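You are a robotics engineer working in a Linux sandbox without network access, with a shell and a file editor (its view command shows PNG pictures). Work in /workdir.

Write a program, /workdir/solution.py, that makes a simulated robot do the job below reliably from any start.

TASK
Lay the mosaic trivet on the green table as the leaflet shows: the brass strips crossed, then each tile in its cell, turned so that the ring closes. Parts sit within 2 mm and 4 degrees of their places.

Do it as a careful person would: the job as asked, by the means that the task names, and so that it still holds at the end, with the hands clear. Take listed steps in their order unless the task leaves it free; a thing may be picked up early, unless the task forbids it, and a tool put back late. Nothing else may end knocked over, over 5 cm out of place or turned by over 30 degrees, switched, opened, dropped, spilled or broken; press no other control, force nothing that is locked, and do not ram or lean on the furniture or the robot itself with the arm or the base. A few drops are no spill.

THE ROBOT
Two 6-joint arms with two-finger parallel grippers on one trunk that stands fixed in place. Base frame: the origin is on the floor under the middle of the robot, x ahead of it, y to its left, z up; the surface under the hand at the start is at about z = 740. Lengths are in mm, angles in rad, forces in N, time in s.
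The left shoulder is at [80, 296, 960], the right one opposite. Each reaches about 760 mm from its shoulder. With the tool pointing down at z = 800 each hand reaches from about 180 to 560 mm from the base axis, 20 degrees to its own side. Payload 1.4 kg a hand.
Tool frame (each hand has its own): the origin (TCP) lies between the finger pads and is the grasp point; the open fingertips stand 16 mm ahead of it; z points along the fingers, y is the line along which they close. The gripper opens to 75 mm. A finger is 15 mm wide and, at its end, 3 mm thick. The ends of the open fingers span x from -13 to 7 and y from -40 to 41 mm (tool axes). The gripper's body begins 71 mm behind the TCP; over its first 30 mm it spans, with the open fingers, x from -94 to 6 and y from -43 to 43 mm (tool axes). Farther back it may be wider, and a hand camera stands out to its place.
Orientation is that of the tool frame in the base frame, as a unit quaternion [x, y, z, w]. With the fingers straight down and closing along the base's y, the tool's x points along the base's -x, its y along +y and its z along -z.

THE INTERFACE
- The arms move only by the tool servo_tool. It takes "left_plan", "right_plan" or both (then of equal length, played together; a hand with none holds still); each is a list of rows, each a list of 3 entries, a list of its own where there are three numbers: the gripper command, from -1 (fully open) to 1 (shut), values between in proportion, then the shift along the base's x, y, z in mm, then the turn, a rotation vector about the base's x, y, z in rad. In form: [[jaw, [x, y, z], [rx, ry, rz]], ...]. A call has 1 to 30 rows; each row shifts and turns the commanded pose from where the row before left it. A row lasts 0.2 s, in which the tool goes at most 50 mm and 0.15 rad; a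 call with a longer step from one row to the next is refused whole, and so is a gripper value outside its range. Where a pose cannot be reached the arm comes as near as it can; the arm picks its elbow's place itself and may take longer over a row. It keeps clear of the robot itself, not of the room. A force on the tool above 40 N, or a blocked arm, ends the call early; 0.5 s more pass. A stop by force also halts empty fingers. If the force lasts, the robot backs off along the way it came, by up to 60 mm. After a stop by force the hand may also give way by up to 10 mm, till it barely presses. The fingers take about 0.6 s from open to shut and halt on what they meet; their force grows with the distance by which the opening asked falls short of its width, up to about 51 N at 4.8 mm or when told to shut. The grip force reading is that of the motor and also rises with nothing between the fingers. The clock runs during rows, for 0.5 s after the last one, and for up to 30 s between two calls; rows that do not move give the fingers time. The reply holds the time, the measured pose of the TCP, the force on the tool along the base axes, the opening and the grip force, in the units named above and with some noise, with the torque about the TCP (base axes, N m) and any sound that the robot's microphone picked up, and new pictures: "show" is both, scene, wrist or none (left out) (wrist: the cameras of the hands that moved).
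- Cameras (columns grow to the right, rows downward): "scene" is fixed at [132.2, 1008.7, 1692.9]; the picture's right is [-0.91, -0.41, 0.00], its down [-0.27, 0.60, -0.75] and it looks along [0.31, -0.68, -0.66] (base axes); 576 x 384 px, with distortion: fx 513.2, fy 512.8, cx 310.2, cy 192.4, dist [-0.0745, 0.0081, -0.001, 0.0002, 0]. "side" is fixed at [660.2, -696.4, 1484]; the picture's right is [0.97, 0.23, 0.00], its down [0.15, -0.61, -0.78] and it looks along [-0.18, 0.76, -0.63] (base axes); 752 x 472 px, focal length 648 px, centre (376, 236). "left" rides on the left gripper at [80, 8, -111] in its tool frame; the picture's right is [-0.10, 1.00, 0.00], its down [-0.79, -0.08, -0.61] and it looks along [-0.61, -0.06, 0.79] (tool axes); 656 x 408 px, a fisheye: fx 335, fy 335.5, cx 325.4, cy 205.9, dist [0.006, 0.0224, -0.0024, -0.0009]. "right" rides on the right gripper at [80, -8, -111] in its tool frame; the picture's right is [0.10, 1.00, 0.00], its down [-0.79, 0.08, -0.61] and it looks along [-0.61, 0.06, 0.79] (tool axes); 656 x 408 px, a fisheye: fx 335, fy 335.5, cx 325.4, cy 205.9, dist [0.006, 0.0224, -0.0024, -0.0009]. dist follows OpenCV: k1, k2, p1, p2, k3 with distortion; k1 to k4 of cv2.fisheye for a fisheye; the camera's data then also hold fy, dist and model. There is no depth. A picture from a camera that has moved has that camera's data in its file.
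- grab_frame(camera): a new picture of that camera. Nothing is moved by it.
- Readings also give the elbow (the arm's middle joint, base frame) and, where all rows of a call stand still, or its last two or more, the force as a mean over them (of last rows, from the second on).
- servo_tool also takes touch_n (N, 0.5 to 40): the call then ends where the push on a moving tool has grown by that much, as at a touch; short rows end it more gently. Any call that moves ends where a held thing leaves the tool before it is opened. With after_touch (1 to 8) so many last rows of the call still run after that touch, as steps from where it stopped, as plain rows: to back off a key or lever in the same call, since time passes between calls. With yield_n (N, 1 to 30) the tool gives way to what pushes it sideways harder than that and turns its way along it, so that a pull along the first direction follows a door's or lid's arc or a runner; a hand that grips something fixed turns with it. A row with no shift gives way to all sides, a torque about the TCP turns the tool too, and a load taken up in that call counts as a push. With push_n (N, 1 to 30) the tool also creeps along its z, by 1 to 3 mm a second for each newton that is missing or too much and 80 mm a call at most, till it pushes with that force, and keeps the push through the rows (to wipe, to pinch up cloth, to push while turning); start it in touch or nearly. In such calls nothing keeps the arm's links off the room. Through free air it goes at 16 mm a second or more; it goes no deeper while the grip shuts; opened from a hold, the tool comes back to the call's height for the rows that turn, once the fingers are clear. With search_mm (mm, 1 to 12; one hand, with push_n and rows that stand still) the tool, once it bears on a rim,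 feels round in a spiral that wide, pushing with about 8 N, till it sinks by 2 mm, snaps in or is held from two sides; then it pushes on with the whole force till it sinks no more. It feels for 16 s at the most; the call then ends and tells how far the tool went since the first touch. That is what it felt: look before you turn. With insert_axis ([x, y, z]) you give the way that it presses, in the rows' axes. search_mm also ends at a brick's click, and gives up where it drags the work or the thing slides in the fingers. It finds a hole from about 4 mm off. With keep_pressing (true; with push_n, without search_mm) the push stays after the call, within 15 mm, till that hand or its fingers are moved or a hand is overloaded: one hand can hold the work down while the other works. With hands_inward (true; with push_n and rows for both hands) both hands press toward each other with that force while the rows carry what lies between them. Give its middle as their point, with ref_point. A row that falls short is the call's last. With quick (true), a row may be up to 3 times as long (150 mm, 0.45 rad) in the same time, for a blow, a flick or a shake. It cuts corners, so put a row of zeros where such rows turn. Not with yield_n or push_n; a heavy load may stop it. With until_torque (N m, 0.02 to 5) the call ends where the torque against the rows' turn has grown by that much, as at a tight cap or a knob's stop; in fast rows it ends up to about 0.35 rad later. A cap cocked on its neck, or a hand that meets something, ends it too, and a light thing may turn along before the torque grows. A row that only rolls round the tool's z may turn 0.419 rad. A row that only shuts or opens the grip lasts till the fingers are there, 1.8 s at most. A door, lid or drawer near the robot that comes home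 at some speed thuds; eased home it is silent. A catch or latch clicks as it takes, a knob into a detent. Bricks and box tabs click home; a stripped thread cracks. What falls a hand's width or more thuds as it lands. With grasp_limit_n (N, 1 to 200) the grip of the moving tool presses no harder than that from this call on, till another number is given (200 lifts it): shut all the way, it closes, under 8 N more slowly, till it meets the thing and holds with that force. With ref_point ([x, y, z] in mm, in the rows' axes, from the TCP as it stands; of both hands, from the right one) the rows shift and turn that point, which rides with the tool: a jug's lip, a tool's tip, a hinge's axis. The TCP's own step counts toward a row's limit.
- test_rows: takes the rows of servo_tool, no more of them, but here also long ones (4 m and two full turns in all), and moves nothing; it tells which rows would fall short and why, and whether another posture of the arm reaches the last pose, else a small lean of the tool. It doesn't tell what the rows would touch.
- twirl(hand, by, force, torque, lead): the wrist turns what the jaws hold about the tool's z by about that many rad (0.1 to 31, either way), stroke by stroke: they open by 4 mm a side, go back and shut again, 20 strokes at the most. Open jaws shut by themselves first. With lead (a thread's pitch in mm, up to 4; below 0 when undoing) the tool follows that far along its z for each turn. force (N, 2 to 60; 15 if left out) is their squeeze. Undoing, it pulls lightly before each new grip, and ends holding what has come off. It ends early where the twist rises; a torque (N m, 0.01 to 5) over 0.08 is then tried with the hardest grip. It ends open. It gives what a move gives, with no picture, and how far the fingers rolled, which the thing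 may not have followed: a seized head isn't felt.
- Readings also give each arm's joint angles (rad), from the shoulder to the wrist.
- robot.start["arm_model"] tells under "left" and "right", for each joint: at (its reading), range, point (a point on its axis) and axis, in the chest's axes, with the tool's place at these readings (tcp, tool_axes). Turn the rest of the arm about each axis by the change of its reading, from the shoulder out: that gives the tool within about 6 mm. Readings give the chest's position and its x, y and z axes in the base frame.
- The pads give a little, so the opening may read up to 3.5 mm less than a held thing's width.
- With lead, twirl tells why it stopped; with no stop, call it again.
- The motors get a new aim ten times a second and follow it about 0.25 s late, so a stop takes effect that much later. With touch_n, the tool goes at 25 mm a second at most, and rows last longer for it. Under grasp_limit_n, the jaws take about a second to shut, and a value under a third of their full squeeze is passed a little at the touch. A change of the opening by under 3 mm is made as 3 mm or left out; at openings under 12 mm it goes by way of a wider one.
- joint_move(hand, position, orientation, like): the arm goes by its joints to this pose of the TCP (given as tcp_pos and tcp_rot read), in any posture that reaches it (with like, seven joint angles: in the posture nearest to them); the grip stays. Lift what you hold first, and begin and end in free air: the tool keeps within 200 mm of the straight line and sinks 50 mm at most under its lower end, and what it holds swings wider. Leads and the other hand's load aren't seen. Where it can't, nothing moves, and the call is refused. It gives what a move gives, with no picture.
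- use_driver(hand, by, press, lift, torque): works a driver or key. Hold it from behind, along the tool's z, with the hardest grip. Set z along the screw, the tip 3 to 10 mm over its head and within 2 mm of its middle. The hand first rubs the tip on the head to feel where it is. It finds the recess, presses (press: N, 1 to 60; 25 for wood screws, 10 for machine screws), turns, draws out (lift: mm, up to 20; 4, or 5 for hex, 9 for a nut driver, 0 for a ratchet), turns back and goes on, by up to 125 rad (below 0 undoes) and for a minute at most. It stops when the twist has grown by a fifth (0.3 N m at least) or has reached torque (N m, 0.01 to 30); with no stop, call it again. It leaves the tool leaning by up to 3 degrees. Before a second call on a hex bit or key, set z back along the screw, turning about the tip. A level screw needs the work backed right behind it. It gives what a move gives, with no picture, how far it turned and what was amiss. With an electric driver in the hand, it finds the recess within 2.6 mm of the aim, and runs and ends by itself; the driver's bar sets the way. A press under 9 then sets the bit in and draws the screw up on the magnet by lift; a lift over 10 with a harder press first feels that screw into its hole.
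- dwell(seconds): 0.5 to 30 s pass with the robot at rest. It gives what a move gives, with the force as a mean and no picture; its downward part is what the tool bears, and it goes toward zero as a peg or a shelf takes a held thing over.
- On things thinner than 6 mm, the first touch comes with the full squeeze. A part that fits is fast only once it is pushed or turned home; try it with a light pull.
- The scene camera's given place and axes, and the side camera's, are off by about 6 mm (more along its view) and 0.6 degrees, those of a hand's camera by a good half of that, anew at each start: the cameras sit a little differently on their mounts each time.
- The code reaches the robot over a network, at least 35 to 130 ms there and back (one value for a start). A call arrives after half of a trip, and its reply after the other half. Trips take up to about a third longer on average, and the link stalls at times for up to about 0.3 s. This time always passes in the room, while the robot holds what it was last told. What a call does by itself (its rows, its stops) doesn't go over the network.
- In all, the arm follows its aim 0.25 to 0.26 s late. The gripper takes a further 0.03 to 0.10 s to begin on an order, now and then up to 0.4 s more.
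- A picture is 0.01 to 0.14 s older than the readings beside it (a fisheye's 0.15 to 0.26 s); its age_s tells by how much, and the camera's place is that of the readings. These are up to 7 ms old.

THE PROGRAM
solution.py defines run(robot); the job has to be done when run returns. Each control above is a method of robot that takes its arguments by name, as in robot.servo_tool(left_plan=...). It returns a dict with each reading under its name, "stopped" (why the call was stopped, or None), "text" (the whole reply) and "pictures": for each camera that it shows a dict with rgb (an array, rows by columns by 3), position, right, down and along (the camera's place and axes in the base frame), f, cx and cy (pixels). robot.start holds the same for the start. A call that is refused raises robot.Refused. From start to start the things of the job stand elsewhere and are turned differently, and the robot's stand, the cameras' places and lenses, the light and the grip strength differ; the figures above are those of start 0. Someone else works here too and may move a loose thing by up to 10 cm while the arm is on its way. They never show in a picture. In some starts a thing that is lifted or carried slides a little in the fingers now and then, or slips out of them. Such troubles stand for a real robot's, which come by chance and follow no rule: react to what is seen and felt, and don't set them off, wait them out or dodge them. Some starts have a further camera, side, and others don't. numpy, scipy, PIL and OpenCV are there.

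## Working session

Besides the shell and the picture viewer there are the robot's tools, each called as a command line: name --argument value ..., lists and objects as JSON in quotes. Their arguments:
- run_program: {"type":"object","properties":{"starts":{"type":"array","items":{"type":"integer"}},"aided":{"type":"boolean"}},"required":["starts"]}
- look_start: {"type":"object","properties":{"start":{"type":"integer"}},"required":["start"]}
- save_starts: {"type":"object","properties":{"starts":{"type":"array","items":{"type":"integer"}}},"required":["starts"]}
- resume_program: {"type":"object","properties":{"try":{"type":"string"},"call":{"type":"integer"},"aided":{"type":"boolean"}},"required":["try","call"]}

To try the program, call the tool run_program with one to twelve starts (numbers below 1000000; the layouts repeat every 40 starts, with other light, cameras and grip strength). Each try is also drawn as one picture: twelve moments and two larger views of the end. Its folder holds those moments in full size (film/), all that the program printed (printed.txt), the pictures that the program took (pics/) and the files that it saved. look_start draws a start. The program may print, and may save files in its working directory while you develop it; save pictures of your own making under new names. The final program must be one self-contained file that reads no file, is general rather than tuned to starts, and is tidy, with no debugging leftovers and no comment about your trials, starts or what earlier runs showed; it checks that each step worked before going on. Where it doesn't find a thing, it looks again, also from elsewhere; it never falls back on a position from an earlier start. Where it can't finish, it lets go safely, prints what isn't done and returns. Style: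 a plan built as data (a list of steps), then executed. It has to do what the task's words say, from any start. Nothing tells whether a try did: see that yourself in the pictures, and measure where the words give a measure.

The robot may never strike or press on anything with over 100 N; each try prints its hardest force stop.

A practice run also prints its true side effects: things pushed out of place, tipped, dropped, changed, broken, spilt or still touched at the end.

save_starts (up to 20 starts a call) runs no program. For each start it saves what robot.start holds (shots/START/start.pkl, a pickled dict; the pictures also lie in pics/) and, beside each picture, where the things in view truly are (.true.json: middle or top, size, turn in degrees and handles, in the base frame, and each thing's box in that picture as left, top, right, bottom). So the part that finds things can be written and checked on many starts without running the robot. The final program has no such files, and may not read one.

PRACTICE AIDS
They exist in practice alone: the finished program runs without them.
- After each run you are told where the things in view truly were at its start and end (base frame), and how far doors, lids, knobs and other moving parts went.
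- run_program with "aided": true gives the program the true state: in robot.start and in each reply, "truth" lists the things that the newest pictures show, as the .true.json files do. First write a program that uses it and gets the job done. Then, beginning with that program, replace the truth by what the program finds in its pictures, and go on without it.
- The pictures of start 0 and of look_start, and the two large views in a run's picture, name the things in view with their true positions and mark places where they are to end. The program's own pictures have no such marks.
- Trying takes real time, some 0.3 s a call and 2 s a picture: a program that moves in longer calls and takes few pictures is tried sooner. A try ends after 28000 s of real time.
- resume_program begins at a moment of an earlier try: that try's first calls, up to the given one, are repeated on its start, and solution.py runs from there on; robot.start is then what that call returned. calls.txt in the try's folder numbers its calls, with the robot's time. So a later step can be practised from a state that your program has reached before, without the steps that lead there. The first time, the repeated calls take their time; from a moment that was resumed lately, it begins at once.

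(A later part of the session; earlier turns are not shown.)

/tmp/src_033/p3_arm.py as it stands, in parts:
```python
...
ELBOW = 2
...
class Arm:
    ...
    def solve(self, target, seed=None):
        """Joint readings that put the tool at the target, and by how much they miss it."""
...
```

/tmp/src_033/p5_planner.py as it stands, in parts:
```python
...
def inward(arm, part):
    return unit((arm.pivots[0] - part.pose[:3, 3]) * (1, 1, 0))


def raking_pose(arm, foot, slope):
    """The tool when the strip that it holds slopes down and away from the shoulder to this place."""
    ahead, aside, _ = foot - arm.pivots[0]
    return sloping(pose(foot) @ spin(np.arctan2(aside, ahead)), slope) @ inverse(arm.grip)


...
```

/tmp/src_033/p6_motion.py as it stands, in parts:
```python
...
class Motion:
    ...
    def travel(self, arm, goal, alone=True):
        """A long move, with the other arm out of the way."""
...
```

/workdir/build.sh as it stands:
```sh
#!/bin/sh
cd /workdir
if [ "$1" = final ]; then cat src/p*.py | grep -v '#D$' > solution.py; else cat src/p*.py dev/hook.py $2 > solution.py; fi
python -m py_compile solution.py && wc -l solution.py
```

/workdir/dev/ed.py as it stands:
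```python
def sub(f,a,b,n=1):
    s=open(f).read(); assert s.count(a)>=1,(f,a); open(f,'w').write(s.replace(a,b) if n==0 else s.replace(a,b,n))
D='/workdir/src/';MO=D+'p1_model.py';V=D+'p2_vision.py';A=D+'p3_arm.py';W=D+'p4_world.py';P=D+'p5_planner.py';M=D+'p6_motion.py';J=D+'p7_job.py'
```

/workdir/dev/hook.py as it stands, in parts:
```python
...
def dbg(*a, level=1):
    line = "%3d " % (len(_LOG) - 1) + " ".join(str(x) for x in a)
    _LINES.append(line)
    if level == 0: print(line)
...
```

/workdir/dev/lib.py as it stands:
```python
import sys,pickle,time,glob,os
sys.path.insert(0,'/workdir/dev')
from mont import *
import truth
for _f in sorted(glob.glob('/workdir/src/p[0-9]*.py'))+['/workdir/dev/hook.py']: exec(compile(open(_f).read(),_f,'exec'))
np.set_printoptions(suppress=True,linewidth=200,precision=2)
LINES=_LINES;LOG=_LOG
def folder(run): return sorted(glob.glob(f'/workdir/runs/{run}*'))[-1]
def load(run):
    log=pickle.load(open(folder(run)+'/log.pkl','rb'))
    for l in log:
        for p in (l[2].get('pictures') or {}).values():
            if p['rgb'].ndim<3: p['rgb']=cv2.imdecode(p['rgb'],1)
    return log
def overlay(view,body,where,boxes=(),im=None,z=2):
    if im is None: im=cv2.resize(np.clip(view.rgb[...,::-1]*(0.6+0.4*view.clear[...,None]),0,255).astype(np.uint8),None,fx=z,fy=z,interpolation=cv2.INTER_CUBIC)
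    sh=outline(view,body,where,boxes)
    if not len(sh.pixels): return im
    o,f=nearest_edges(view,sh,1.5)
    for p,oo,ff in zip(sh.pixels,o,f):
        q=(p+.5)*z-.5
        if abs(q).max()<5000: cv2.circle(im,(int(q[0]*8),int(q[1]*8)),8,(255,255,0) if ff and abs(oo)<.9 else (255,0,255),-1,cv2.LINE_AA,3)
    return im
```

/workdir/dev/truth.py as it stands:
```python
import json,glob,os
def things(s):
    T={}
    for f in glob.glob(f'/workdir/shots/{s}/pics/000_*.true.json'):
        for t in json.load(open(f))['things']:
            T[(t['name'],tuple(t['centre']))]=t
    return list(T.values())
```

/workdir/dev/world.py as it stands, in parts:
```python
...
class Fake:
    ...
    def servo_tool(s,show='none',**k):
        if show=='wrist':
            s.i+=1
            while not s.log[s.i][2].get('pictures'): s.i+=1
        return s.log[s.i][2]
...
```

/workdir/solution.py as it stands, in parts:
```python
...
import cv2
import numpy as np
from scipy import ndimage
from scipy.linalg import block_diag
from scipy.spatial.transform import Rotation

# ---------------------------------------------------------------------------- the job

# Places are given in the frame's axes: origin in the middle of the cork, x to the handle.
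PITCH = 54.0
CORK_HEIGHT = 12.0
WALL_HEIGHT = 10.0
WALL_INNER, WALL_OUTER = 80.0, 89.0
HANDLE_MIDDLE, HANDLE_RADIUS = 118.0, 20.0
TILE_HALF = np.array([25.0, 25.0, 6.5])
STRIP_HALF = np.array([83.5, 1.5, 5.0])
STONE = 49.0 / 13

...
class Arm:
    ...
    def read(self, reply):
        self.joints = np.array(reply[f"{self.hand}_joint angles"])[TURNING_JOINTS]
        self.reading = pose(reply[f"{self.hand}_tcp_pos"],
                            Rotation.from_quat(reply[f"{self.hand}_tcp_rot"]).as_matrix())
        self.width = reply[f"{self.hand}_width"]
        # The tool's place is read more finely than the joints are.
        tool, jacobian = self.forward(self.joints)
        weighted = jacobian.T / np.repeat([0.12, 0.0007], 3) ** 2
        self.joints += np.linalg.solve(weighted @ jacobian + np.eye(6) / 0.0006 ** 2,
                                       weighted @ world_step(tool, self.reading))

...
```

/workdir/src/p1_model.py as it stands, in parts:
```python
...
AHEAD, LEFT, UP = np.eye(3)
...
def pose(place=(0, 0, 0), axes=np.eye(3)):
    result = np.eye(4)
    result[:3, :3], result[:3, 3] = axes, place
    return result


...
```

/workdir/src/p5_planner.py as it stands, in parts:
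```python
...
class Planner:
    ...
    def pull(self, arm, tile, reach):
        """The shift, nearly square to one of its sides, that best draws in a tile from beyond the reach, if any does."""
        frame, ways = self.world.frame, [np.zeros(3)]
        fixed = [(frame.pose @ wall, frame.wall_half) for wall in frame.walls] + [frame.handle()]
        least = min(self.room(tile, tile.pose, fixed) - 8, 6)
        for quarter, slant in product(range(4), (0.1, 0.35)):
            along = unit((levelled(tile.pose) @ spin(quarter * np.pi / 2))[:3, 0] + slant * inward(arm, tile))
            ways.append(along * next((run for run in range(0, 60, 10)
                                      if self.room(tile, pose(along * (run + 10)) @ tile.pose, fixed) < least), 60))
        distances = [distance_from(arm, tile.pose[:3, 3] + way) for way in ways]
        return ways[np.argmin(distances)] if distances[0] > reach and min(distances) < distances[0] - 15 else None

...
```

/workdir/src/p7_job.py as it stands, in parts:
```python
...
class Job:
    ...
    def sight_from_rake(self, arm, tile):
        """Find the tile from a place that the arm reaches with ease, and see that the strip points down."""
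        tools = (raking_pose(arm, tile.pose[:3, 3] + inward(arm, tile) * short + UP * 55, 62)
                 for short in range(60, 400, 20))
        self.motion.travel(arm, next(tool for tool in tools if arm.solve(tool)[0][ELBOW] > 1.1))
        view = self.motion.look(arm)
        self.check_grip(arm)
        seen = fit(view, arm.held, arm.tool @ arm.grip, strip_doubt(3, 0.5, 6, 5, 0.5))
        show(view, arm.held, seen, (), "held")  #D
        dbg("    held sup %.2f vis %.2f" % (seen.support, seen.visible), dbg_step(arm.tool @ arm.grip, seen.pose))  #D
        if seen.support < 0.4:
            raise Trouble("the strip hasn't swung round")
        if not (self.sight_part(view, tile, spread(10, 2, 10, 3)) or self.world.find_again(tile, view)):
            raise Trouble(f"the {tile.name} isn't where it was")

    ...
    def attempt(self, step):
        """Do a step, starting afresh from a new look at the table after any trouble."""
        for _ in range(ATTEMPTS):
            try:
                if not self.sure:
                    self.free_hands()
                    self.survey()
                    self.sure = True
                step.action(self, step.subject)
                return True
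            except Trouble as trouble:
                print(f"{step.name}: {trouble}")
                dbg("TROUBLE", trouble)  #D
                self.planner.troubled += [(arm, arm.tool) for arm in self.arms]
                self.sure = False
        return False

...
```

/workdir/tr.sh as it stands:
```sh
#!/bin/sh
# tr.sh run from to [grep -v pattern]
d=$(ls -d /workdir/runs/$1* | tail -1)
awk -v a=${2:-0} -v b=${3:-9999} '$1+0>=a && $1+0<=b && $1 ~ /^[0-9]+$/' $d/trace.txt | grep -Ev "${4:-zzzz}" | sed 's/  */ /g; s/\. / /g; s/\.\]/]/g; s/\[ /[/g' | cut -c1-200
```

```bash
cd /workdir; export PYTHONPATH=dev:$PYTHONPATH; python - <<'E'
from ed import *
sub(J,'''        tools = (raking_pose(arm, tile.pose[:3, 3] + inward(arm, tile) * short + UP * 55, 62)
                 for short in range(60, 400, 20))
        self.motion.travel(arm, next(tool for tool in tools if arm.solve(tool)[0][ELBOW] > 1.1))
''','''        tools = [raking_pose(arm, tile.pose[:3, 3] + inward(arm, tile) * short + UP * 55, 62)
                 for short in range(60, 400, 20)]
        self.motion.travel(arm, next((tool for tool in tools if arm.solve(tool)[0][ELBOW] > 1.1), tools[-1]))
''')
sub(P,'''"""The shift, nearly square to one of its sides, that best draws in a tile from beyond the reach, if any does."""''','''"""The shift, nearly square to a side, that best draws in a tile from beyond the reach, if any does."""''')
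sub(J,'''            except Trouble as trouble:
                print(f"{step.name}: {trouble}")
                dbg("TROUBLE", trouble)  #D
''','''            except (Trouble, ValueError) as trouble:
                print(f"{step.name}: {trouble}")
                dbg("TROUBLE", trouble, "" if isinstance(trouble, Trouble) else _tb.format_exc())  #D
''')
sub(J,'''            except Trouble as trouble:
                print(f"clearing''','''            except (Trouble, ValueError) as trouble:
                print(f"clearing''')
E
./build.sh; rm -rf /tmp/src_034; cp -r src /tmp/src_034
```

```text
2185 solution.py
```

run_program --starts '[9,0,7,14,16,17]'

```text
start 9: the program ran to its end; ended at 1370 s after 503 calls; force stops 0; side effects: none; picture: runs/034_start9/film.png
truly, at the start (base frame, mm): brass strip middle [333.0, -115.0, 745.0], turned 114.0 degrees; brass strip middle [479.0, -158.0, 753.0], turned -4.0 degrees; brass strip middle [476.0, -194.0, 753.0], turned -4.0 degrees; brass strip middle [474.0, -230.0, 753.0], turned -4.0 degrees; blue mosaic tile middle [656.0, -164.0, 746.0], turned 10.0 degrees; orange mosaic tile middle [614.0, 161.0, 746.0], turned -62.0 degrees; green mosaic tile middle [208.0, 98.0, 746.0], turned 177.0 degrees; red mosaic tile middle [640.0, -293.0, 746.0], turned 95.0 degrees; black mosaic tile middle [510.0, 291.0, 746.0], turned -152.0 degrees; teal mosaic tile middle [329.0, 57.0, 746.0], turned -128.0 degrees; yellow mosaic tile middle [660.0, -36.0, 746.0], turned 171.0 degrees; purple mosaic tile middle [414.0, 154.0, 746.0], turned -152.0 degrees; brown mosaic tile middle [641.0, 259.0, 746.0], turned -60.0 degrees; amber carafe middle [420.0, -380.0, 774.0], turned -90.0 degrees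; walnut ring middle [460.0, -504.0, 745.0], turned -86.0 degrees; trivet frame middle [505.0, 10.0, 751.0], turned -90.0 degrees
truly, at the end (base frame, mm): brass strip middle [507.0, 10.0, 757.0], turned 90.0 degrees; brass strip middle [453.0, 10.0, 757.0], turned 90.0 degrees; brass strip middle [480.0, 37.0, 757.0], turned 0.0 degrees; brass strip middle [480.0, -18.0, 757.0], turned 0.0 degrees; blue mosaic tile middle [534.0, 65.0, 758.0], turned -90.0 degrees; orange mosaic tile middle [535.0, 9.0, 758.0], turned -90.0 degrees; green mosaic tile middle [534.0, -45.0, 758.0], turned -90.0 degrees; red mosaic tile middle [480.0, 64.0, 758.0], turned -90.0 degrees; black mosaic tile middle [480.0, 10.0, 758.0], turned 180.0 degrees; teal mosaic tile middle [480.0, -45.0, 758.0], turned -90.0 degrees; yellow mosaic tile middle [425.0, 65.0, 758.0], turned -90.0 degrees; purple mosaic tile middle [426.0, 11.0, 758.0], turned -90.0 degrees; brown mosaic tile middle [426.0, -45.0, 758.0], turned -89.0 degrees; amber carafe middle [420.0, -380.0, 774.0], turned -90.0 degrees; walnut ring middle [460.0, -504.0, 745.0], turned -86.0 degrees; grounds glass middle [515.0, -380.0, 774.0], turned -90.0 degrees
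 33 STOPPED stopped in row 6 (right hand): the held thing left the tool; the commanded pose is now the measured one
lower strip near the handle: stopped in row 6 (right hand): the held thing left the tool; the commanded pose is now the measured one
yellow tile: the yellow tile isn't where it was
409 STOPPED stopped in row 7 (right hand): the held thing left the tool; the commanded pose is now the measured one
green tile: stopped in row 7 (right hand): the held thing left the tool; the commanded pose is now the measured one
The trivet is laid.
calls 504 pictures 173 cpu 317

start 0: the program ran to its end; ended at 1982 s after 702 calls; force stops 0; side effects: none; picture: runs/034_start0/film.png
truly, at the start (base frame, mm): brass strip middle [508.0, -23.0, 753.0], turned 1.0 degrees; brass strip middle [509.0, -59.0, 753.0], turned 1.0 degrees; brass strip middle [510.0, -95.0, 753.0], turned 1.0 degrees; brass strip middle [510.0, -131.0, 753.0], turned 1.0 degrees; blue mosaic tile middle [422.0, -195.0, 746.0], turned -80.0 degrees; orange mosaic tile middle [400.0, 41.0, 746.0], turned -178.0 degrees; green mosaic tile middle [649.0, 255.0, 746.0], turned 33.0 degrees; red mosaic tile middle [663.0, -105.0, 746.0], turned -116.0 degrees; black mosaic tile middle [453.0, 336.0, 746.0], turned -44.0 degrees; teal mosaic tile middle [364.0, 220.0, 746.0], turned 168.0 degrees; yellow mosaic tile middle [677.0, -22.0, 746.0], turned 170.0 degrees; purple mosaic tile middle [654.0, 413.0, 746.0], turned 131.0 degrees; brown mosaic tile middle [545.0, 398.0, 746.0], turned 56.0 degrees; amber carafe middle [470.0, -280.0, 774.0], turned -90.0 degrees; walnut ring middle [510.0, -404.0, 745.0], turned -86.0 degrees; trivet frame middle [555.0, 110.0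, 751.0], turned -90.0 degrees
truly, at the end (base frame, mm): brass strip middle [557.0, 110.0, 757.0], turned -90.0 degrees; brass strip middle [503.0, 110.0, 757.0], turned -90.0 degrees; brass strip middle [530.0, 137.0, 757.0], turned 0.0 degrees; brass strip middle [530.0, 82.0, 757.0], turned 0.0 degrees; blue mosaic tile middle [585.0, 165.0, 758.0], turned -90.0 degrees; orange mosaic tile middle [585.0, 109.0, 758.0], turned -90.0 degrees; green mosaic tile middle [584.0, 55.0, 758.0], turned -90.0 degrees; red mosaic tile middle [529.0, 164.0, 758.0], turned -90.0 degrees; black mosaic tile middle [530.0, 110.0, 758.0], turned -90.0 degrees; teal mosaic tile middle [530.0, 55.0, 758.0], turned -90.0 degrees; yellow mosaic tile middle [476.0, 164.0, 758.0], turned -90.0 degrees; purple mosaic tile middle [476.0, 110.0, 758.0], turned -90.0 degrees; brown mosaic tile middle [476.0, 55.0, 758.0], turned -91.0 degrees; amber carafe middle [470.0, -280.0, 774.0], turned -90.0 degrees; walnut ring middle [510.0, -404.0, 745.0], turned -86.0 degrees; grounds glass middle [565.0, -280.0, 774.0], turned -90.0 degrees
red tile: the red tile isn't in its seat
red tile: the hand doesn't get to its place
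red tile: the hand doesn't get to its place
red tile: the hand doesn't get to its place
red tile: the hand doesn't get to its place
orange tile: the orange tile isn't in its seat
orange tile: the hand doesn't get to its place
blue tile: the hand doesn't get to its place
The trivet is laid.
calls 703 pictures 280 cpu 525

start 7: the program ran to its end; ended at 1501 s after 537 calls; force stops 0; side effects: none; picture: runs/034_start7/film.png
truly, at the start (base frame, mm): brass strip middle [503.0, -210.0, 745.0], turned -175.0 degrees; brass strip middle [498.0, -419.0, 745.0], turned -3.0 degrees; brass strip middle [457.0, -334.0, 753.0], turned -1.0 degrees; brass strip middle [456.0, -370.0, 753.0], turned -1.0 degrees; blue mosaic tile middle [717.0, -267.0, 746.0], turned 1.0 degrees; orange mosaic tile middle [631.0, 96.0, 746.0], turned 42.0 degrees; green mosaic tile middle [479.0, 180.0, 746.0], turned -23.0 degrees; red mosaic tile middle [631.0, -287.0, 746.0], turned 5.0 degrees; black mosaic tile middle [353.0, -71.0, 746.0], turned 48.0 degrees; teal mosaic tile middle [711.0, -33.0, 746.0], turned -87.0 degrees; yellow mosaic tile middle [709.0, -190.0, 746.0], turned -173.0 degrees; purple mosaic tile middle [391.0, 78.0, 746.0], turned -150.0 degrees; brown mosaic tile middle [507.0, 79.0, 746.0], turned 102.0 degrees; strip holder middle [457.0, -316.0, 747.0], turned -91.0 degrees; trivet frame middle [554.0, -90.0, 751.0], turned -90.0 degrees; amber carafe middle [470.0, -480.0, 774.0], turned -90.0 degrees
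truly, at the end (base frame, mm): brass strip middle [557.0, -90.0, 757.0], turned -90.0 degrees; brass strip middle [503.0, -90.0, 757.0], turned 90.0 degrees; brass strip middle [530.0, -63.0, 757.0], turned 0.0 degrees; brass strip middle [530.0, -118.0, 757.0], turned 0.0 degrees; blue mosaic tile middle [583.0, -35.0, 758.0], turned -90.0 degrees; orange mosaic tile middle [585.0, -91.0, 758.0], turned -90.0 degrees; green mosaic tile middle [585.0, -145.0, 758.0], turned -90.0 degrees; red mosaic tile middle [530.0, -36.0, 758.0], turned -90.0 degrees; black mosaic tile middle [530.0, -90.0, 758.0], turned 0.0 degrees; teal mosaic tile middle [530.0, -144.0, 758.0], turned -90.0 degrees; yellow mosaic tile middle [476.0, -35.0, 758.0], turned -90.0 degrees; purple mosaic tile middle [476.0, -91.0, 758.0], turned -90.0 degrees; brown mosaic tile middle [477.0, -145.0, 758.0], turned -90.0 degrees; strip holder middle [457.0, -316.0, 747.0], turned -91.0 degrees; amber carafe middle [470.0, -480.0, 774.0], turned -90.0 degrees; grounds glass middle [565.0, -480.0, 774.0], turned -90.0 degrees
204 STOPPED stopped in row 6 (right hand): the held thing left the tool; the commanded pose is now the measured one
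black tile: stopped in row 6 (right hand): the held thing left the tool; the commanded pose is now the measured one
black tile: the black tile isn't where it was
The trivet is laid.
calls 538 pictures 172 cpu 367

start 14: the program ran to its end; ended at 611 s after 203 calls; force stops 0; side effects: none; picture: runs/034_start14/film.png
truly, at the start (base frame, mm): brass strip middle [320.0, -57.0, 745.0], turned -65.0 degrees; brass strip middle [518.0, -165.0, 745.0], turned -8.0 degrees; brass strip middle [459.0, -250.0, 753.0], turned -3.0 degrees; brass strip middle [457.0, -286.0, 753.0], turned -3.0 degrees; blue mosaic tile middle [610.0, -261.0, 746.0], turned 0.0 degrees; orange mosaic tile middle [376.0, 105.0, 746.0], turned 57.0 degrees; green mosaic tile middle [573.0, 251.0, 746.0], turned 179.0 degrees; red mosaic tile middle [485.0, -346.0, 746.0], turned -173.0 degrees; black mosaic tile middle [495.0, 110.0, 746.0], turned 22.0 degrees; teal mosaic tile middle [631.0, 170.0, 746.0], turned -75.0 degrees; yellow mosaic tile middle [640.0, -338.0, 746.0], turned 153.0 degrees; purple mosaic tile middle [665.0, -148.0, 746.0], turned -104.0 degrees; brown mosaic tile middle [223.0, 140.0, 746.0], turned 155.0 degrees; amber carafe middle [420.0, -430.0, 774.0], turned -90.0 degrees; walnut ring middle [460.0, -554.0, 745.0], turned -86.0 degrees; grounds glass middle [515.0, -430.0, 774.0], turned -90.0 degrees
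truly, at the end (base frame, mm): brass strip middle [471.0, -41.0, 767.0], turned -85.0 degrees; brass strip middle [275.0, -226.0, 745.0], turned 89.0 degrees; brass strip middle [464.0, -249.0, 753.0], turned -5.0 degrees; brass strip middle [461.0, -285.0, 753.0], turned -4.0 degrees; blue mosaic tile middle [610.0, -261.0, 746.0], turned 0.0 degrees; orange mosaic tile middle [376.0, 105.0, 746.0], turned 57.0 degrees; green mosaic tile middle [573.0, 251.0, 746.0], turned 179.0 degrees; red mosaic tile middle [485.0, -346.0, 746.0], turned -173.0 degrees; black mosaic tile middle [495.0, 110.0, 746.0], turned 22.0 degrees; teal mosaic tile middle [631.0, 170.0, 746.0], turned -75.0 degrees; yellow mosaic tile middle [640.0, -338.0, 746.0], turned 153.0 degrees; purple mosaic tile middle [665.0, -148.0, 746.0], turned -104.0 degrees; brown mosaic tile middle [223.0, 140.0, 746.0], turned 155.0 degrees; amber carafe middle [420.0, -430.0, 774.0], turned -90.0 degrees; grounds glass middle [515.0, -430.0, 774.0], turned -90.0 degrees; strip holder middle [466.0, -231.0, 747.0], turned -95.0 degrees
 34 STOPPED stopped in row 18 (right hand): the held thing left the tool; the commanded pose is now the measured one
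lower strip near the handle: stopped in row 18 (right hand): the held thing left the tool; the commanded pose is now the measured one
lower strip near the handle: the brass strip doesn't go in
142 STOPPED stopped in row 12 (right hand): the held thing left the tool; the commanded pose is now the measured one
lower strip near the handle: stopped in row 12 (right hand): the held thing left the tool; the commanded pose is now the measured one
lower strip near the handle: a strip isn't where it was
lower strip near the handle: a strip isn't where it was
Not done: lower strip near the handle, and what follows. Not laid: black tile, orange tile, red tile, purple tile, teal tile, green tile, blue tile, yellow tile, brown tile.
calls 204 pictures 122 cpu 195

start 16: the program ran to its end; ended at 1498 s after 533 calls; force stops 0; side effects: none; picture: runs/034_start16/film.png
truly, at the start (base frame, mm): 
truly, at the end (base frame, mm): brass strip middle [507.0, -40.0, 757.0], turned 90.0 degrees; brass strip middle [453.0, -40.0, 757.0], turned 90.0 degrees; brass strip middle [480.0, -13.0, 757.0], turned 0.0 degrees; brass strip middle [480.0, -67.0, 757.0], turned 0.0 degrees; blue mosaic tile middle [535.0, 13.0, 758.0], turned -90.0 degrees; orange mosaic tile middle [535.0, -41.0, 758.0], turned -90.0 degrees; green mosaic tile middle [535.0, -95.0, 758.0], turned -90.0 degrees; red mosaic tile middle [479.0, 14.0, 758.0], turned -90.0 degrees; black mosaic tile middle [480.0, -40.0, 758.0], turned -180.0 degrees; teal mosaic tile middle [479.0, -94.0, 758.0], turned -90.0 degrees; yellow mosaic tile middle [426.0, 14.0, 758.0], turned -91.0 degrees; purple mosaic tile middle [426.0, -40.0, 758.0], turned -90.0 degrees; brown mosaic tile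 middle [426.0, -95.0, 758.0], turned -90.0 degrees; amber carafe middle [420.0, -430.0, 774.0], turned -90.0 degrees; strip holder middle [417.0, -260.0, 747.0], turned -76.0 degrees; grounds glass middle [515.0, -430.0, 774.0], turned -90.0 degrees
orange tile: the orange tile isn't in its seat
orange tile: the hand doesn't get to its place
orange tile: the hand doesn't get to its place
orange tile: the orange tile isn't between the fingers
The trivet is laid.
calls 534 pictures 192 cpu 374

start 17: the program ran to its end; ended at 1146 s after 426 calls; force stops 0; side effects: none; picture: runs/034_start17/film.png
truly, at the start (base frame, mm): brass strip middle [308.0, -174.0, 745.0], turned 168.0 degrees; brass strip middle [659.0, 40.0, 745.0], turned -86.0 degrees; brass strip middle [499.0, -200.0, 753.0], turned -2.0 degrees; brass strip middle [498.0, -236.0, 753.0], turned -2.0 degrees; blue mosaic tile middle [634.0, -192.0, 746.0], turned 13.0 degrees; orange mosaic tile middle [621.0, 189.0, 746.0], turned 117.0 degrees; green mosaic tile middle [592.0, 334.0, 746.0], turned 8.0 degrees; red mosaic tile middle [659.0, -295.0, 746.0], turned 26.0 degrees; black mosaic tile middle [345.0, -97.0, 746.0], turned -5.0 degrees; teal mosaic tile middle [507.0, 206.0, 746.0], turned -137.0 degrees; yellow mosaic tile middle [635.0, -110.0, 746.0], turned -174.0 degrees; purple mosaic tile middle [331.0, 239.0, 746.0], turned -124.0 degrees; brown mosaic tile middle [312.0, 89.0, 746.0], turned 96.0 degrees; amber carafe middle [420.0, -380.0, 774.0], turned -90.0 degrees; walnut ring middle [460.0, -504.0, 745.0], turned -86.0 degrees; trivet frame middle [505.0, 10.0, 751.0], turned -90.0 degrees
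truly, at the end (base frame, mm): brass strip middle [453.0, 10.0, 757.0], turned -90.0 degrees; brass strip middle [507.0, 10.0, 757.0], turned -90.0 degrees; brass strip middle [480.0, 37.0, 757.0], turned 0.0 degrees; brass strip middle [480.0, -18.0, 757.0], turned 0.0 degrees; blue mosaic tile middle [534.0, 64.0, 758.0], turned -91.0 degrees; orange mosaic tile middle [534.0, 9.0, 758.0], turned -90.0 degrees; green mosaic tile middle [535.0, -45.0, 758.0], turned -90.0 degrees; red mosaic tile middle [480.0, 64.0, 758.0], turned -90.0 degrees; black mosaic tile middle [480.0, 10.0, 758.0], turned 90.0 degrees; teal mosaic tile middle [480.0, -44.0, 758.0], turned -90.0 degrees; yellow mosaic tile middle [426.0, 64.0, 758.0], turned -90.0 degrees; purple mosaic tile middle [425.0, 9.0, 758.0], turned -90.0 degrees; brown mosaic tile middle [426.0, -45.0, 758.0], turned -90.0 degrees; amber carafe middle [420.0, -380.0, 774.0], turned -90.0 degrees; walnut ring middle [460.0, -504.0, 745.0], turned -86.0 degrees; grounds glass middle [515.0, -380.0, 774.0], turned -90.0 degrees
The trivet is laid.
calls 427 pictures 111 cpu 226
```

```bash
cd /workdir; ./tr.sh 034_start14 20 210 'glide|frame sup|strip\?|tiles|errors'
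```

```text
 20 frame 8 [480.5 -42.6 751.9] -6.135255096589849e-05 [74.8 7.1 -8.3 -7.8]
 20 strips [[321.0, -61.0, 744.0], [521.0, -169.0, 743.0], [459.0, -289.0, 753.0], [460.0, -253.0, 754.0]]
 20 STEP lower strip near the handle
 23 side 0.67 0.63
 23 side sup 0.67 vis 1.00 notch 2.52 [518.8 -167.4 745.4] [0.5 0.6]
 23 move brass strip right cost 18.8 True lean 28 back 8 twist 0 from [519 -167] to [508 -43]
 26 part sup 0.73 vis 1.00 [0.7 2.9 -0.5] [0 0.1 0.5]
 29 touch 7.6 [7.9 -1.1 7.5]
 30 part sup 0.53 vis 0.98 [-5.7 -2.8 -0.1] [0 0 -0.2]
 30 align [14.1 2.8 -2.7 0 ]
 31 align [0.7 -0.3 -2.3 -0 ]
 32 width 1.5
 34 STOPPED stopped in row 18 (right hand): the held thing left the tool; the commanded pose is now the measured one
 34 TROUBLE stopped in row 18 (right hand): the held thing left the tool; the commanded pose is now the measured one 
 57 frame 10 [479.3 -42.3 751.7] 0.11141596691201425 [48.9 14 -15.3 -5.7]
 57 strips [[320.0, -60.0, 744.0], [463.0, -251.0, 752.0], [461.0, -286.0, 752.0], [517.0, -42.0, 744.0]]
 60 side 0.90 0.88
 60 side sup 0.90 vis 0.89 notch 1.28 [530.8 -42.5 749.9] [2.2 0.2]
 60 move brass strip left cost 4.0 True lean 35 back 50 twist 0 from [531 -42] to [506 -42]
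 63 part sup 0.02 vis 0.84 [-0.1 -0.4 0 ] [0 -0 0.2]
 64 part sup 0.80 vis 0.68 [-1.2 25 4.2] [-0 -0.3 2.6]
 67 touch 4.9 [-5.3 0.8 4.9]
 68 part sup 0.89 vis 0.77 [0.6 -3 0.2] [0 0.1 -1.8]
 68 align [-0.2 -10.2 -3.2 1.9]
 69 align [0.1 0.8 1.5 0.1]
 70 width 2.1
 73 held sup 1.00 vis 0.12 [-4.9 0.4 1.6] [-0 -1.9 0.6]
 75 align [-4.4 -1.3 -5.1 0.6]
 76 align [-0.2 -0.9 0 0.1]
 77 went lead [1.4 -2.1 5.5] [1.5 -1.6 10.6] [-3.5 -0.2 0.1] [0 1] 2.1
 78 went lead [6.1 1.1 4 ] [6.2 1.1 4.8] [-0.6 -1.3 0.1] [0 1] 2.1
 81 held sup 1.00 vis 0.12 [0.1 -0.1 0 ] [-0 -0 0.1]
 83 align [0.6 -2.4 -1.5 -0.1]
 84 align [0.5 -1.3 0.3 0.1]
 85 went lead [-0.1 -2.1 5.3] [0 -1.6 10.6] [-3.6 -0.2 0.1] [0 1] 2.1
 86 went lead [5.7 1.5 4.1] [5.9 1.6 5.2] [-0.8 -1.3 0.2] [0 1] 2.1
 89 held sup 1.00 vis 0.12 [-0.1 0.1 0.1] [-0 -0 -0.1]
 91 align [-0.4 -0.9 1.5 0.1]
 92 went lead [0.5 -1.1 5 ] [0.7 -0.6 10 ] [-3.4 0 0.2] [0 1] 2.1
 93 went lead [4.9 1 4.1] [4.7 1.1 5.4] [-0.9 -1.2 -0 ] [0 1] 2.1
 96 held sup 0.90 vis 0.12 [-0.1 -0.1 0.1] [-0 -0 0.1]
 98 align [-0.9 -0.9 2.1 0.2]
 99 went lead [-0.9 -3.4 5.1] [-0.9 -3 10.4] [-3.7 -0.1 -0 ] [0 1] 2.1
100 went lead [6.3 0.6 4.6] [6 0.6 5.5] [-0.6 -1.3 -0.1] [0 1] 2.1
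102 TROUBLE the brass strip doesn't go in 
128 frame 6 [481.6 -42.3 752.3] 0.5255058929030102 [57.1 11.9 -8.7 -12.5]
128 strips [[321.0, -61.0, 743.0], [278.0, -230.0, 745.0], [471.0, -253.0, 745.0], [475.0, -287.0, 745.0]]
131 side 0.94 0.95
131 side sup 0.94 vis 1.00 notch 1.51 [321.7 -54.4 744.6] [0.3 0.2]
131 move brass strip right cost 7.0 True lean 28 back 8 twist 0 from [322 -54] to [509 -42]
134 part sup 0.64 vis 1.00 [2.7 0.8 -1.1] [-0 0 -0.6]
137 touch -0.5 [-3.7 -1.4 -0.5]
138 part sup 0.96 vis 1.00 [-2.4 -0 -0.4] [-0 -0 0.6]
138 align [-2.1 4.2 -2.6 -0.7]
139 align [1.6 1.6 0.7 0.4]
140 width 1.7
142 STOPPED stopped in row 12 (right hand): the held thing left the tool; the commanded pose is now the measured one
142 TROUBLE stopped in row 12 (right hand): the held thing left the tool; the commanded pose is now the measured one 
165 frame 7 [481.4 -42 752.1] 0.5211287847345611 [73 6.7 -4.3 -7.8]
165 strips [[278.0, -231.0, 746.0], [519.0, -268.0, 754.0], [479.0, -289.0, 760.0], [484.0, -37.0, 745.0]]
168 side 0.88 0.85
168 side sup 0.88 vis 0.91 notch 0.19 [494.4 -58.4 752.2] [0.8 -0.5]
170 side 0.86 0.83
170 side sup 0.86 vis 0.95 notch 0.17 [493.3 -36.5 748.1] [1.8 -0.6]
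173 side 0.95 0.92
173 side sup 0.95 vis 0.93 notch 0.14 [490.1 -31.5 746.2] [0.4 0.5]
173 TROUBLE a strip isn't where it was 
193 frame 10 [479.5 -41.7 751.6] 0.31455641096639186 [49.8 12.6 -6.5 -4.6]
193 strips [[273.0, -228.0, 744.0], [461.0, -286.0, 752.0], [465.0, -251.0, 753.0], [483.0, -37.0, 745.0]]
196 side 0.89 0.89
196 side sup 0.89 vis 0.88 notch 0.26 [498 -56.4 750.2] [0.4 -1.1]
198 side 0.82 0.82
198 side sup 0.82 vis 0.90 notch 0.11 [486.9 -47 756.1] [3 1.2]
201 side 0.96 0.94
201 side sup 0.96 vis 0.93 notch 0.07 [490 -31.7 746 ] [0.5 0.2]
201 TROUBLE a strip isn't where it was 
```

```bash
cd /workdir; grep -n TROUBLE runs/034_start0/trace.txt | cut -c1-80; grep -n TROUBLE runs/034_start16/trace.txt | cut -c1-80;  a=$(grep -m1 TROUBLE runs/034_start0/trace.txt | awk '{print $1}'); ./tr.sh 034_start0 $((a-20)) $((a+75)) 'glide|frame|strip|errors|tiles'
```

```text
235:237 TROUBLE the red tile isn't in its seat 
273:272 TROUBLE the hand doesn't get to its place 
308:307 TROUBLE the hand doesn't get to its place 
344:341 TROUBLE the hand doesn't get to its place 
383:376 TROUBLE the hand doesn't get to its place 
440:430 TROUBLE the orange tile isn't in its seat 
477:463 TROUBLE the hand doesn't get to its place 
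658:643 TROUBLE the hand doesn't get to its place 
242:250 TROUBLE the orange tile isn't in its seat 
282:285 TROUBLE the hand doesn't get to its place 
316:320 TROUBLE the hand doesn't get to its place 
345:357 TROUBLE the orange tile isn't between the fingers 
217 part sup 0.84 vis 1.00 [-1.3 -1.3 0.6] [-0 0.1 0.1]
217 align [-1.2 -2.1 -1.1 -0.4]
218 width 49.0
221 held sup 0.88 vis 0.75 [0.2 0 0.2] [0.8 0.2 -0.7]
223 align [-0.9 -3 -1.9 0.2]
224 align [-0.4 -2.2 -2.9 0.2]
225 went lead [6.2 -4.2 6.4] [5.3 -3.5 10.7] [-4.8 -5.3 -0.2] [-1 1] 49.0
226 went lead [1.6 1.1 5.2] [1.5 1.1 5.9] [-0.5 -1.1 -0 ] [-1 1] 49.0
230 SEAT sup 0.32 vis 0.86 [1.9 -1.2 2.2] [-1 -0.1 3.4] [2.8 3.4 2.6]
233 SEAT sup 0.74 vis 0.89 [0.6 -0.1 5.8] [-2 -12.6 -0 ] [0.5 2.7 12.3]
235 SEAT sup 0.59 vis 1.00 [1.6 0.8 9.1] [0.3 -9.4 0.4] [1 3.2 13.4]
237 SEAT sup 0.24 vis 0.72 [-0.9 0.1 2.4] [-5.4 0.3 1.5] [1.5 1.6 4.9]
237 TROUBLE the red tile isn't in its seat 
258 move red tile left cost 7.6 True lean 8 back 0 twist 0 from [537 169] to [530 164]
262 part sup 0.81 vis 0.89 [-2.2 1.4 14 ] [-10.8 1.5 -2.9]
263 part sup 0.81 vis 0.89 [-2.1 1.4 14.3] [-11.3 1.7 -2.7]
266 part sup 0.76 vis 0.88 [-0.7 -0 -0.5] [0.4 0.6 -0.2]
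266 align [1.3 -0.4 7.1 0.2]
267 align [1.2 -0.1 6.2 0.3]
268 align [0.9 -0.4 6.1 0.1]
269 align [1 -0.3 6.1 0.1]
270 align [0.7 -0 5.9 0.1]
271 align [0.8 0.1 5.6 0.1]
272 TROUBLE the hand doesn't get to its place 
293 move red tile left cost 7.5 True lean 7 back 0 twist 0 from [552 158] to [531 164]
297 part sup 0.24 vis 0.97 [14.9 11 6.8] [0.9 -6.1 4.6]
298 part sup 0.83 vis 0.80 [8 17.5 13.7] [-12.4 -3.3 5.5]
301 part sup 0.72 vis 0.89 [-1.3 0.1 -1.4] [0 0.2 -0.1]
301 align [-0.7 0.1 6.7 -0.4]
302 align [-0.7 0.2 6.6 -0.2]
303 align [-1.1 -0 6.4 -0.2]
304 align [-0.9 -0.2 6.4 -0.4]
305 align [-0.6 -0.2 6.1 -0.3]
306 align [-1 -0 6.1 -0.3]
307 TROUBLE the hand doesn't get to its place 
```

```bash
cd /workdir; ./tr.sh 034_start0 328 470 'glide|frame|strip|errors|tiles|held' | awk '!/align/ || !(NR%3)' ; echo; ./tr.sh 034_start16 232 400 'glide|frame|strip|errors|tiles|held'| awk '!/align/ || !(NR%3)'; python dev/pics2.py 034s0:230,233,235,266 z=1 c=2 raw
```

```text
328 move red tile left cost 9.7 True lean 10 back 0 twist 0 from [543 179] to [531 164]
332 part sup 0.57 vis 0.97 [-10.3 7 9 ] [3.3 -1.8 -8.9]
335 part sup 0.43 vis 0.99 [-2.9 1.9 0.6] [0.8 -0 -1.5]
337 align [1.5 -2.2 8.3 -0.1]
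340 align [2.1 -3.2 7.7 -0.1]
341 TROUBLE the hand doesn't get to its place 
362 move red tile left cost 15.0 True lean 39 back 0 twist 0 from [537 168] to [531 163]
366 part sup 0.80 vis 0.88 [-3 3 16.9] [-11 1.7 -3.1]
367 part sup 0.82 vis 0.88 [-2.9 3 16.9] [-11.2 1.7 -3 ]
370 part sup 0.25 vis 0.81 [-1 -1.1 -2 ] [0.8 -0.5 0.8]
370 align [0.7 -1.6 -3.5 0.5]
373 align [0.2 -1.6 -3.5 0 ]
376 TROUBLE the hand doesn't get to its place 
376 STEP orange tile
397 move orange tile left cost 7.4 True lean 28 back 0 twist 0 from [400 40] to [584 108]
401 part sup 0.83 vis 1.00 [0.9 -0.3 -0.1] [-0.1 0.7 0.2]
404 part sup 0.74 vis 0.96 [2.8 -1.1 0.2] [-0 -0.4 -0.4]
405 align [-0.1 -2.2 -3.3 -0.3]
408 align [-0.9 -1.3 -2.6 -0.1]
409 width 49.0
415 align [-3.4 0.2 -6.4 -0.1]
418 went lead [3.7 2.9 5.1] [2.9 2.3 9 ] [4.5 -4.6 0.2] [-1 -1] 49.0
419 went lead [2.3 -0.2 4.7] [2.1 -0.1 5.4] [0.6 -1 0.2] [-1 -1] 49.0
423 SEAT sup 0.47 vis 0.87 [-1.2 -1.2 5.1] [11.4 1.1 -0.5] [1.5 3.2 10.6]
426 SEAT sup 0.50 vis 0.78 [2.4 1.6 2.9] [10.5 -0.4 -2.7] [3.7 4.4 7.6]
428 SEAT sup 0.50 vis 0.85 [0.4 -0.1 4.3] [11.3 -0.6 -1 ] [0.9 2.3 9.5]
430 SEAT sup 0.58 vis 0.80 [-1.4 1.5 6.8] [8.4 1.8 -2.7] [2.8 3.9 11.4]
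430 TROUBLE the orange tile isn't in its seat 
449 move orange tile left cost 7.3 True lean 29 back 0 twist 0 from [591 108] to [583 109]
453 part sup 0.73 vis 0.91 [-3.9 9.1 11.5] [10.1 0.9 6.8]
454 part sup 0.70 vis 0.92 [-5.3 9.1 12.5] [9.9 1.6 6.6]
457 part sup 0.69 vis 0.90 [-1.5 -1.3 0.5] [0.3 -0.2 0.4]
458 align [3.1 -1.8 5.8 -0.1]
461 align [-0.9 -1.6 -3 -0 ]
463 TROUBLE the hand doesn't get to its place 

232 width 49.0
238 went lead [2.9 2.6 3.1] [2.3 1.8 7.2] [4.7 -4.7 -0.1] [-1 -1] 49.0
239 went lead [1.7 -0.2 4.8] [1.5 -0.2 5.7] [0.9 -1.2 0.1] [-1 -1] 49.0
243 SEAT sup 0.58 vis 0.79 [0.8 -0.1 3.5] [12.5 -1.2 -1.3] [1.4 2.7 9.5]
246 SEAT sup 0.63 vis 0.77 [2.1 1.6 2.9] [11.5 -0.2 -2.8] [3.4 4.7 8 ]
248 SEAT sup 0.59 vis 0.85 [0.2 0.3 4.1] [12.8 -0.3 -0.7] [0.5 2.6 9.8]
250 SEAT sup 0.76 vis 0.87 [0.7 0.7 2.5] [12.4 0.4 -1.4] [1.3 3.3 8.3]
250 TROUBLE the orange tile isn't in its seat 
272 move orange tile right cost 7.8 True lean 18 back 0 twist 0 from [534 -37] to [533 -41]
276 part sup 0.72 vis 0.90 [0 2.6 1.2] [0.7 -0.6 0.2]
279 part sup 0.70 vis 0.90 [0.2 -0.3 -0.1] [-0.6 -0.1 -0.5]
281 align [4.2 -0.2 6.2 0.1]
284 align [3.8 0.3 5.7 -0.1]
285 TROUBLE the hand doesn't get to its place 
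306 move orange tile left cost 9.7 True lean 27 back 12 twist 0 from [537 -32] to [535 -41]
310 part sup 0.48 vis 0.87 [-3 -10.8 9.7] [2.9 0.8 -7.1]
311 part sup 0.75 vis 0.88 [-2.1 -7.5 9.6] [9.7 -0.4 2.2]
314 part sup 0.69 vis 0.94 [6.3 -3.5 1.1] [0 -0.1 0.3]
314 align [-4.4 1.9 7.6 -0.6]
317 align [-1.8 1 -2.9 -0.8]
320 TROUBLE the hand doesn't get to its place 
344 SEAT sup 0.51 vis 0.86 [0.1 2.1 5 ] [7.3 1.3 -2.8] [1.5 4.3 8.9]
347 SEAT sup 0.72 vis 0.76 [1.8 1.6 3.1] [10.8 0.5 -2.4] [2.9 4.3 8.2]
349 SEAT sup 0.54 vis 0.87 [-0.6 0.6 4.7] [12.7 0.3 -0 ] [0.6 2.6 10.5]
349 move orange tile right cost 13.7 True lean 31 back 0 twist 0 from [539 -48] to [534 -41]
353 part sup 0.54 vis 1.00 [-6.9 4.6 16.6] [-0.9 -0.6 5.6]
356 part sup 0.48 vis 0.92 [1.4 2.1 -2.9] [0.2 1.8 0.4]
357 width 0.0
357 TROUBLE the orange tile isn't between the fingers 
379 move orange tile right cost 15.9 True lean 18 back 0 twist 0 from [534 -39] to [533 -42]
383 part sup 0.73 vis 0.90 [0.4 4.1 1.2] [3.7 -1.4 2.7]
386 part sup 0.72 vis 0.90 [0.4 -0.4 0.6] [0.3 -0.2 0.1]
388 align [0.3 -0.6 0.6 0.2]
389 width 51.5
395 went lead [3.5 2.3 4.2] [2.7 1.7 8 ] [4.3 -4.5 0.2] [-1 -1] 51.5
396 went lead [2.7 -0 0.1] [2.6 -0.1 0.8] [0.7 -1 -0.1] [-1 -1] 51.5
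400 SEAT sup 0.74 vis 0.84 [0 -0.9 -0.4] [0.1 -0 0.4] [0.2 1.1 0.5]
400 STEP brown tile
400 move brown tile left cost 14.1 False lean 41 back 0 twist 0 from [690 232] to [305 60]
```

View /workdir/view/a.png

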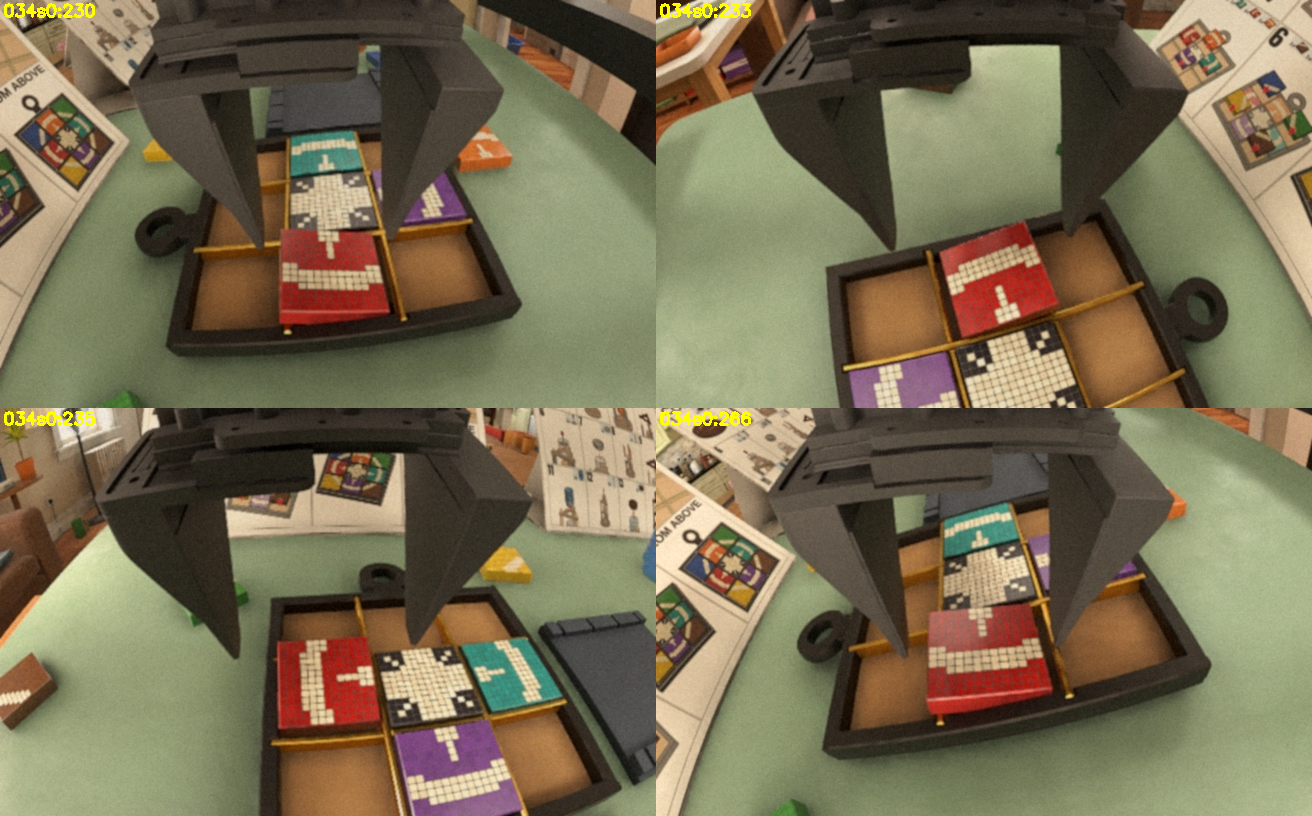

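```bash
cd /workdir; sed -n 224,231p runs/034_start0/calls.txt; cd dev; python - <<'E'
from lib import *
import pprint
out={}
for run,n in (('034_start0',226),('034_start0',419),('034_start16',239)):
    L=pickle.load(open(folder(run)+'/log.pkl','rb'))
    print(run,n,L[n][2]['time'])
    calls=[]
    for k in range(n+1,n+4):
        kw=L[k][1]; calls.append(kw)
        key=[x for x in kw if 'plan' in x][0]; rows=kw[key]; h=key[:-5]
        print('  ',k,key,len(rows),rows[0][0],np.sum([r[1] for r in rows],0),np.degrees(np.sum([r[2] for r in rows],0)),'moved',np.subtract(L[k][2][h+'_tcp_pos'],L[k-1][2][h+'_tcp_pos']),L[k][2][h+'_width'])
    out[round(L[n][2]['time'])]=calls
open('/workdir/solution.py','w').write('''import numpy as np
CALLS=%r
def run(robot):
    t=robot.start["time"]; calls=CALLS[min(CALLS,key=lambda k:abs(k-t))]
    key=[x for x in calls[0] if "plan" in x][0]; h=key[:-5]
    def rep(r,tag):
        T=r["truth"]; T=T["things"] if isinstance(T,dict) else T
        p=np.array(r[h+"_tcp_pos"])
        s=min((t for t in T if "tile" in t["name"]),key=lambda t:np.linalg.norm(np.array(t["centre"])-p))
        print(tag,p,r[h+"_width"],s["name"],s["centre"],s["yaw"],s["tilt"],s["foot_top_z"])
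    rep(robot.servo_tool(show="wrist",**{key:[[calls[0][key][0][0],[0,0,0],[0,0,0]]]}),"home %%.1f"%%t)
    for i,c in enumerate(calls):
        if i<2: rep(robot.servo_tool(**{**c,"show":"wrist"}),"call%%d"%%i)
        else:
            for row in c[key]: rep(robot.servo_tool(show="wrist",**{key:[row]}),"lift")
'''%out)
E
```

```text
224 605.7 s servo_tool
225 607.9 s servo_tool
226 611.8 s servo_tool
227 612.8 s servo_tool
228 614.1 s servo_tool
229 615.9 s servo_tool
230 616.6 s servo_tool
231 618.6 s servo_tool
034_start0 226 611.8
   227 left_plan 2 1.0 [ 4.1  -1.65  9.01] [-0.52 -1.1  -0.05] moved [0.  0.1 0.6] 49.0
   228 left_plan 1 -0.41333333333333333 [0 0 0] [0. 0. 0.] moved [2.5 0.2 0.5] 53.2
   229 left_plan 6 -0.41333333333333333 [ 5.13 -0.35 39.2 ] [-0.28 -1.49  0.01] moved [ 1.2 -0.8 29.9] 53.2
034_start0 419 1186.7
   420 left_plan 2 1.0 [4.62 2.81 8.46] [ 0.57 -1.02  0.19] moved [0.5 0.6 0.9] 49.0
   421 left_plan 1 -0.41333333333333333 [0 0 0] [0. 0. 0.] moved [0.5 2.7 0.3] 53.2
   422 left_plan 6 -0.41333333333333333 [ 3.21  2.6  40.35] [ 0.48 -1.1   0.33] moved [ 1.3  0.3 30.7] 53.2
034_start16 239 641.4
   240 left_plan 1 1.0 [4.12 2.56 8.17] [ 0.88 -1.2   0.19] moved [0.8 1.1 0.3] 49.0
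   241 left_plan 1 -0.41333333333333333 [0 0 0] [0. 0. 0.] moved [0.4 2.2 0.5] 52.9
   242 left_plan 6 -0.41333333333333333 [ 2.95  1.63 39.83] [ 0.15 -0.92  0.27] moved [ 1.2  0.  28.8] 52.9
```

resume_program --try "034_start0" --call 226 --aided true

```text
start 0: the program ran to its end; ended at 620 s after 9 calls; force stops 0; side effects: none; picture: runs/035_start0/film.png
truly, at the start (base frame, mm): brass strip middle [508.0, -23.0, 753.0], turned 1.0 degrees; brass strip middle [509.0, -59.0, 753.0], turned 1.0 degrees; brass strip middle [510.0, -95.0, 753.0], turned 1.0 degrees; brass strip middle [510.0, -131.0, 753.0], turned 1.0 degrees; blue mosaic tile middle [422.0, -195.0, 746.0], turned -80.0 degrees; orange mosaic tile middle [400.0, 41.0, 746.0], turned -178.0 degrees; green mosaic tile middle [649.0, 255.0, 746.0], turned 33.0 degrees; red mosaic tile middle [663.0, -105.0, 746.0], turned -116.0 degrees; black mosaic tile middle [453.0, 336.0, 746.0], turned -44.0 degrees; teal mosaic tile middle [364.0, 220.0, 746.0], turned 168.0 degrees; yellow mosaic tile middle [677.0, -22.0, 746.0], turned 170.0 degrees; purple mosaic tile middle [654.0, 413.0, 746.0], turned 131.0 degrees; brown mosaic tile middle [545.0, 398.0, 746.0], turned 56.0 degrees; amber carafe middle [470.0, -280.0, 774.0], turned -90.0 degrees; walnut ring middle [510.0, -404.0, 745.0], turned -86.0 degrees; trivet frame middle [555.0, 110.0, 751.0], turned -90.0 degrees
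truly, at the end (base frame, mm): brass strip middle [558.0, 110.0, 757.0], turned -90.0 degrees; brass strip middle [503.0, 110.0, 757.0], turned -90.0 degrees; brass strip middle [530.0, 137.0, 757.0], turned 0.0 degrees; brass strip middle [530.0, 83.0, 757.0], turned 0.0 degrees; blue mosaic tile middle [422.0, -195.0, 746.0], turned -80.0 degrees; orange mosaic tile middle [400.0, 41.0, 746.0], turned -178.0 degrees; green mosaic tile middle [649.0, 255.0, 746.0], turned 33.0 degrees; red mosaic tile middle [535.0, 165.0, 764.0], turned -90.0 degrees; black mosaic tile middle [530.0, 110.0, 758.0], turned -90.0 degrees; teal mosaic tile middle [530.0, 55.0, 758.0], turned -90.0 degrees; yellow mosaic tile middle [677.0, -22.0, 746.0], turned 170.0 degrees; purple mosaic tile middle [475.0, 110.0, 758.0], turned -90.0 degrees; brown mosaic tile middle [545.0, 398.0, 746.0], turned 56.0 degrees; trivet frame middle [555.0, 110.0, 751.0], turned -90.0 degrees; strip holder middle [513.0, -76.0, 747.0], turned -89.0 degrees; amber carafe middle [470.0, -280.0, 774.0], turned -90.0 degrees
home 611.8 [531.4 165.6 779.8] 49.0 red mosaic tile [531.0, 165.0, 766.0] -90.0 2 [758.0, 773.0]
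call0 [531.7 165.4 780.6] 49.0 red mosaic tile [531.0, 165.0, 766.0] -90.0 2 [758.0, 773.0]
call1 [535.1 164.8 781.3] 53.2 red mosaic tile [535.0, 165.0, 764.0] -90.0 13 [752.0, 776.0]
lift [534.3 164.4 781.5] 53.2 red mosaic tile [535.0, 165.0, 764.0] -90.0 13 [752.0, 776.0]
lift [535.8 164.8 782.7] 53.2 red mosaic tile [535.0, 165.0, 764.0] -90.0 13 [752.0, 776.0]
lift [534.5 165.7 787.9] 53.2 red mosaic tile [535.0, 165.0, 764.0] -90.0 13 [752.0, 776.0]
lift [534.4 165.2 795.1] 53.2 red mosaic tile [535.0, 165.0, 764.0] -90.0 13 [752.0, 776.0]
lift [535.  164.4 803.4] 53.2 red mosaic tile [535.0, 165.0, 764.0] -90.0 13 [752.0, 776.0]
lift [534.8 165.2 810.3] 53.2 red mosaic tile [535.0, 165.0, 764.0] -90.0 13 [752.0, 776.0]
```

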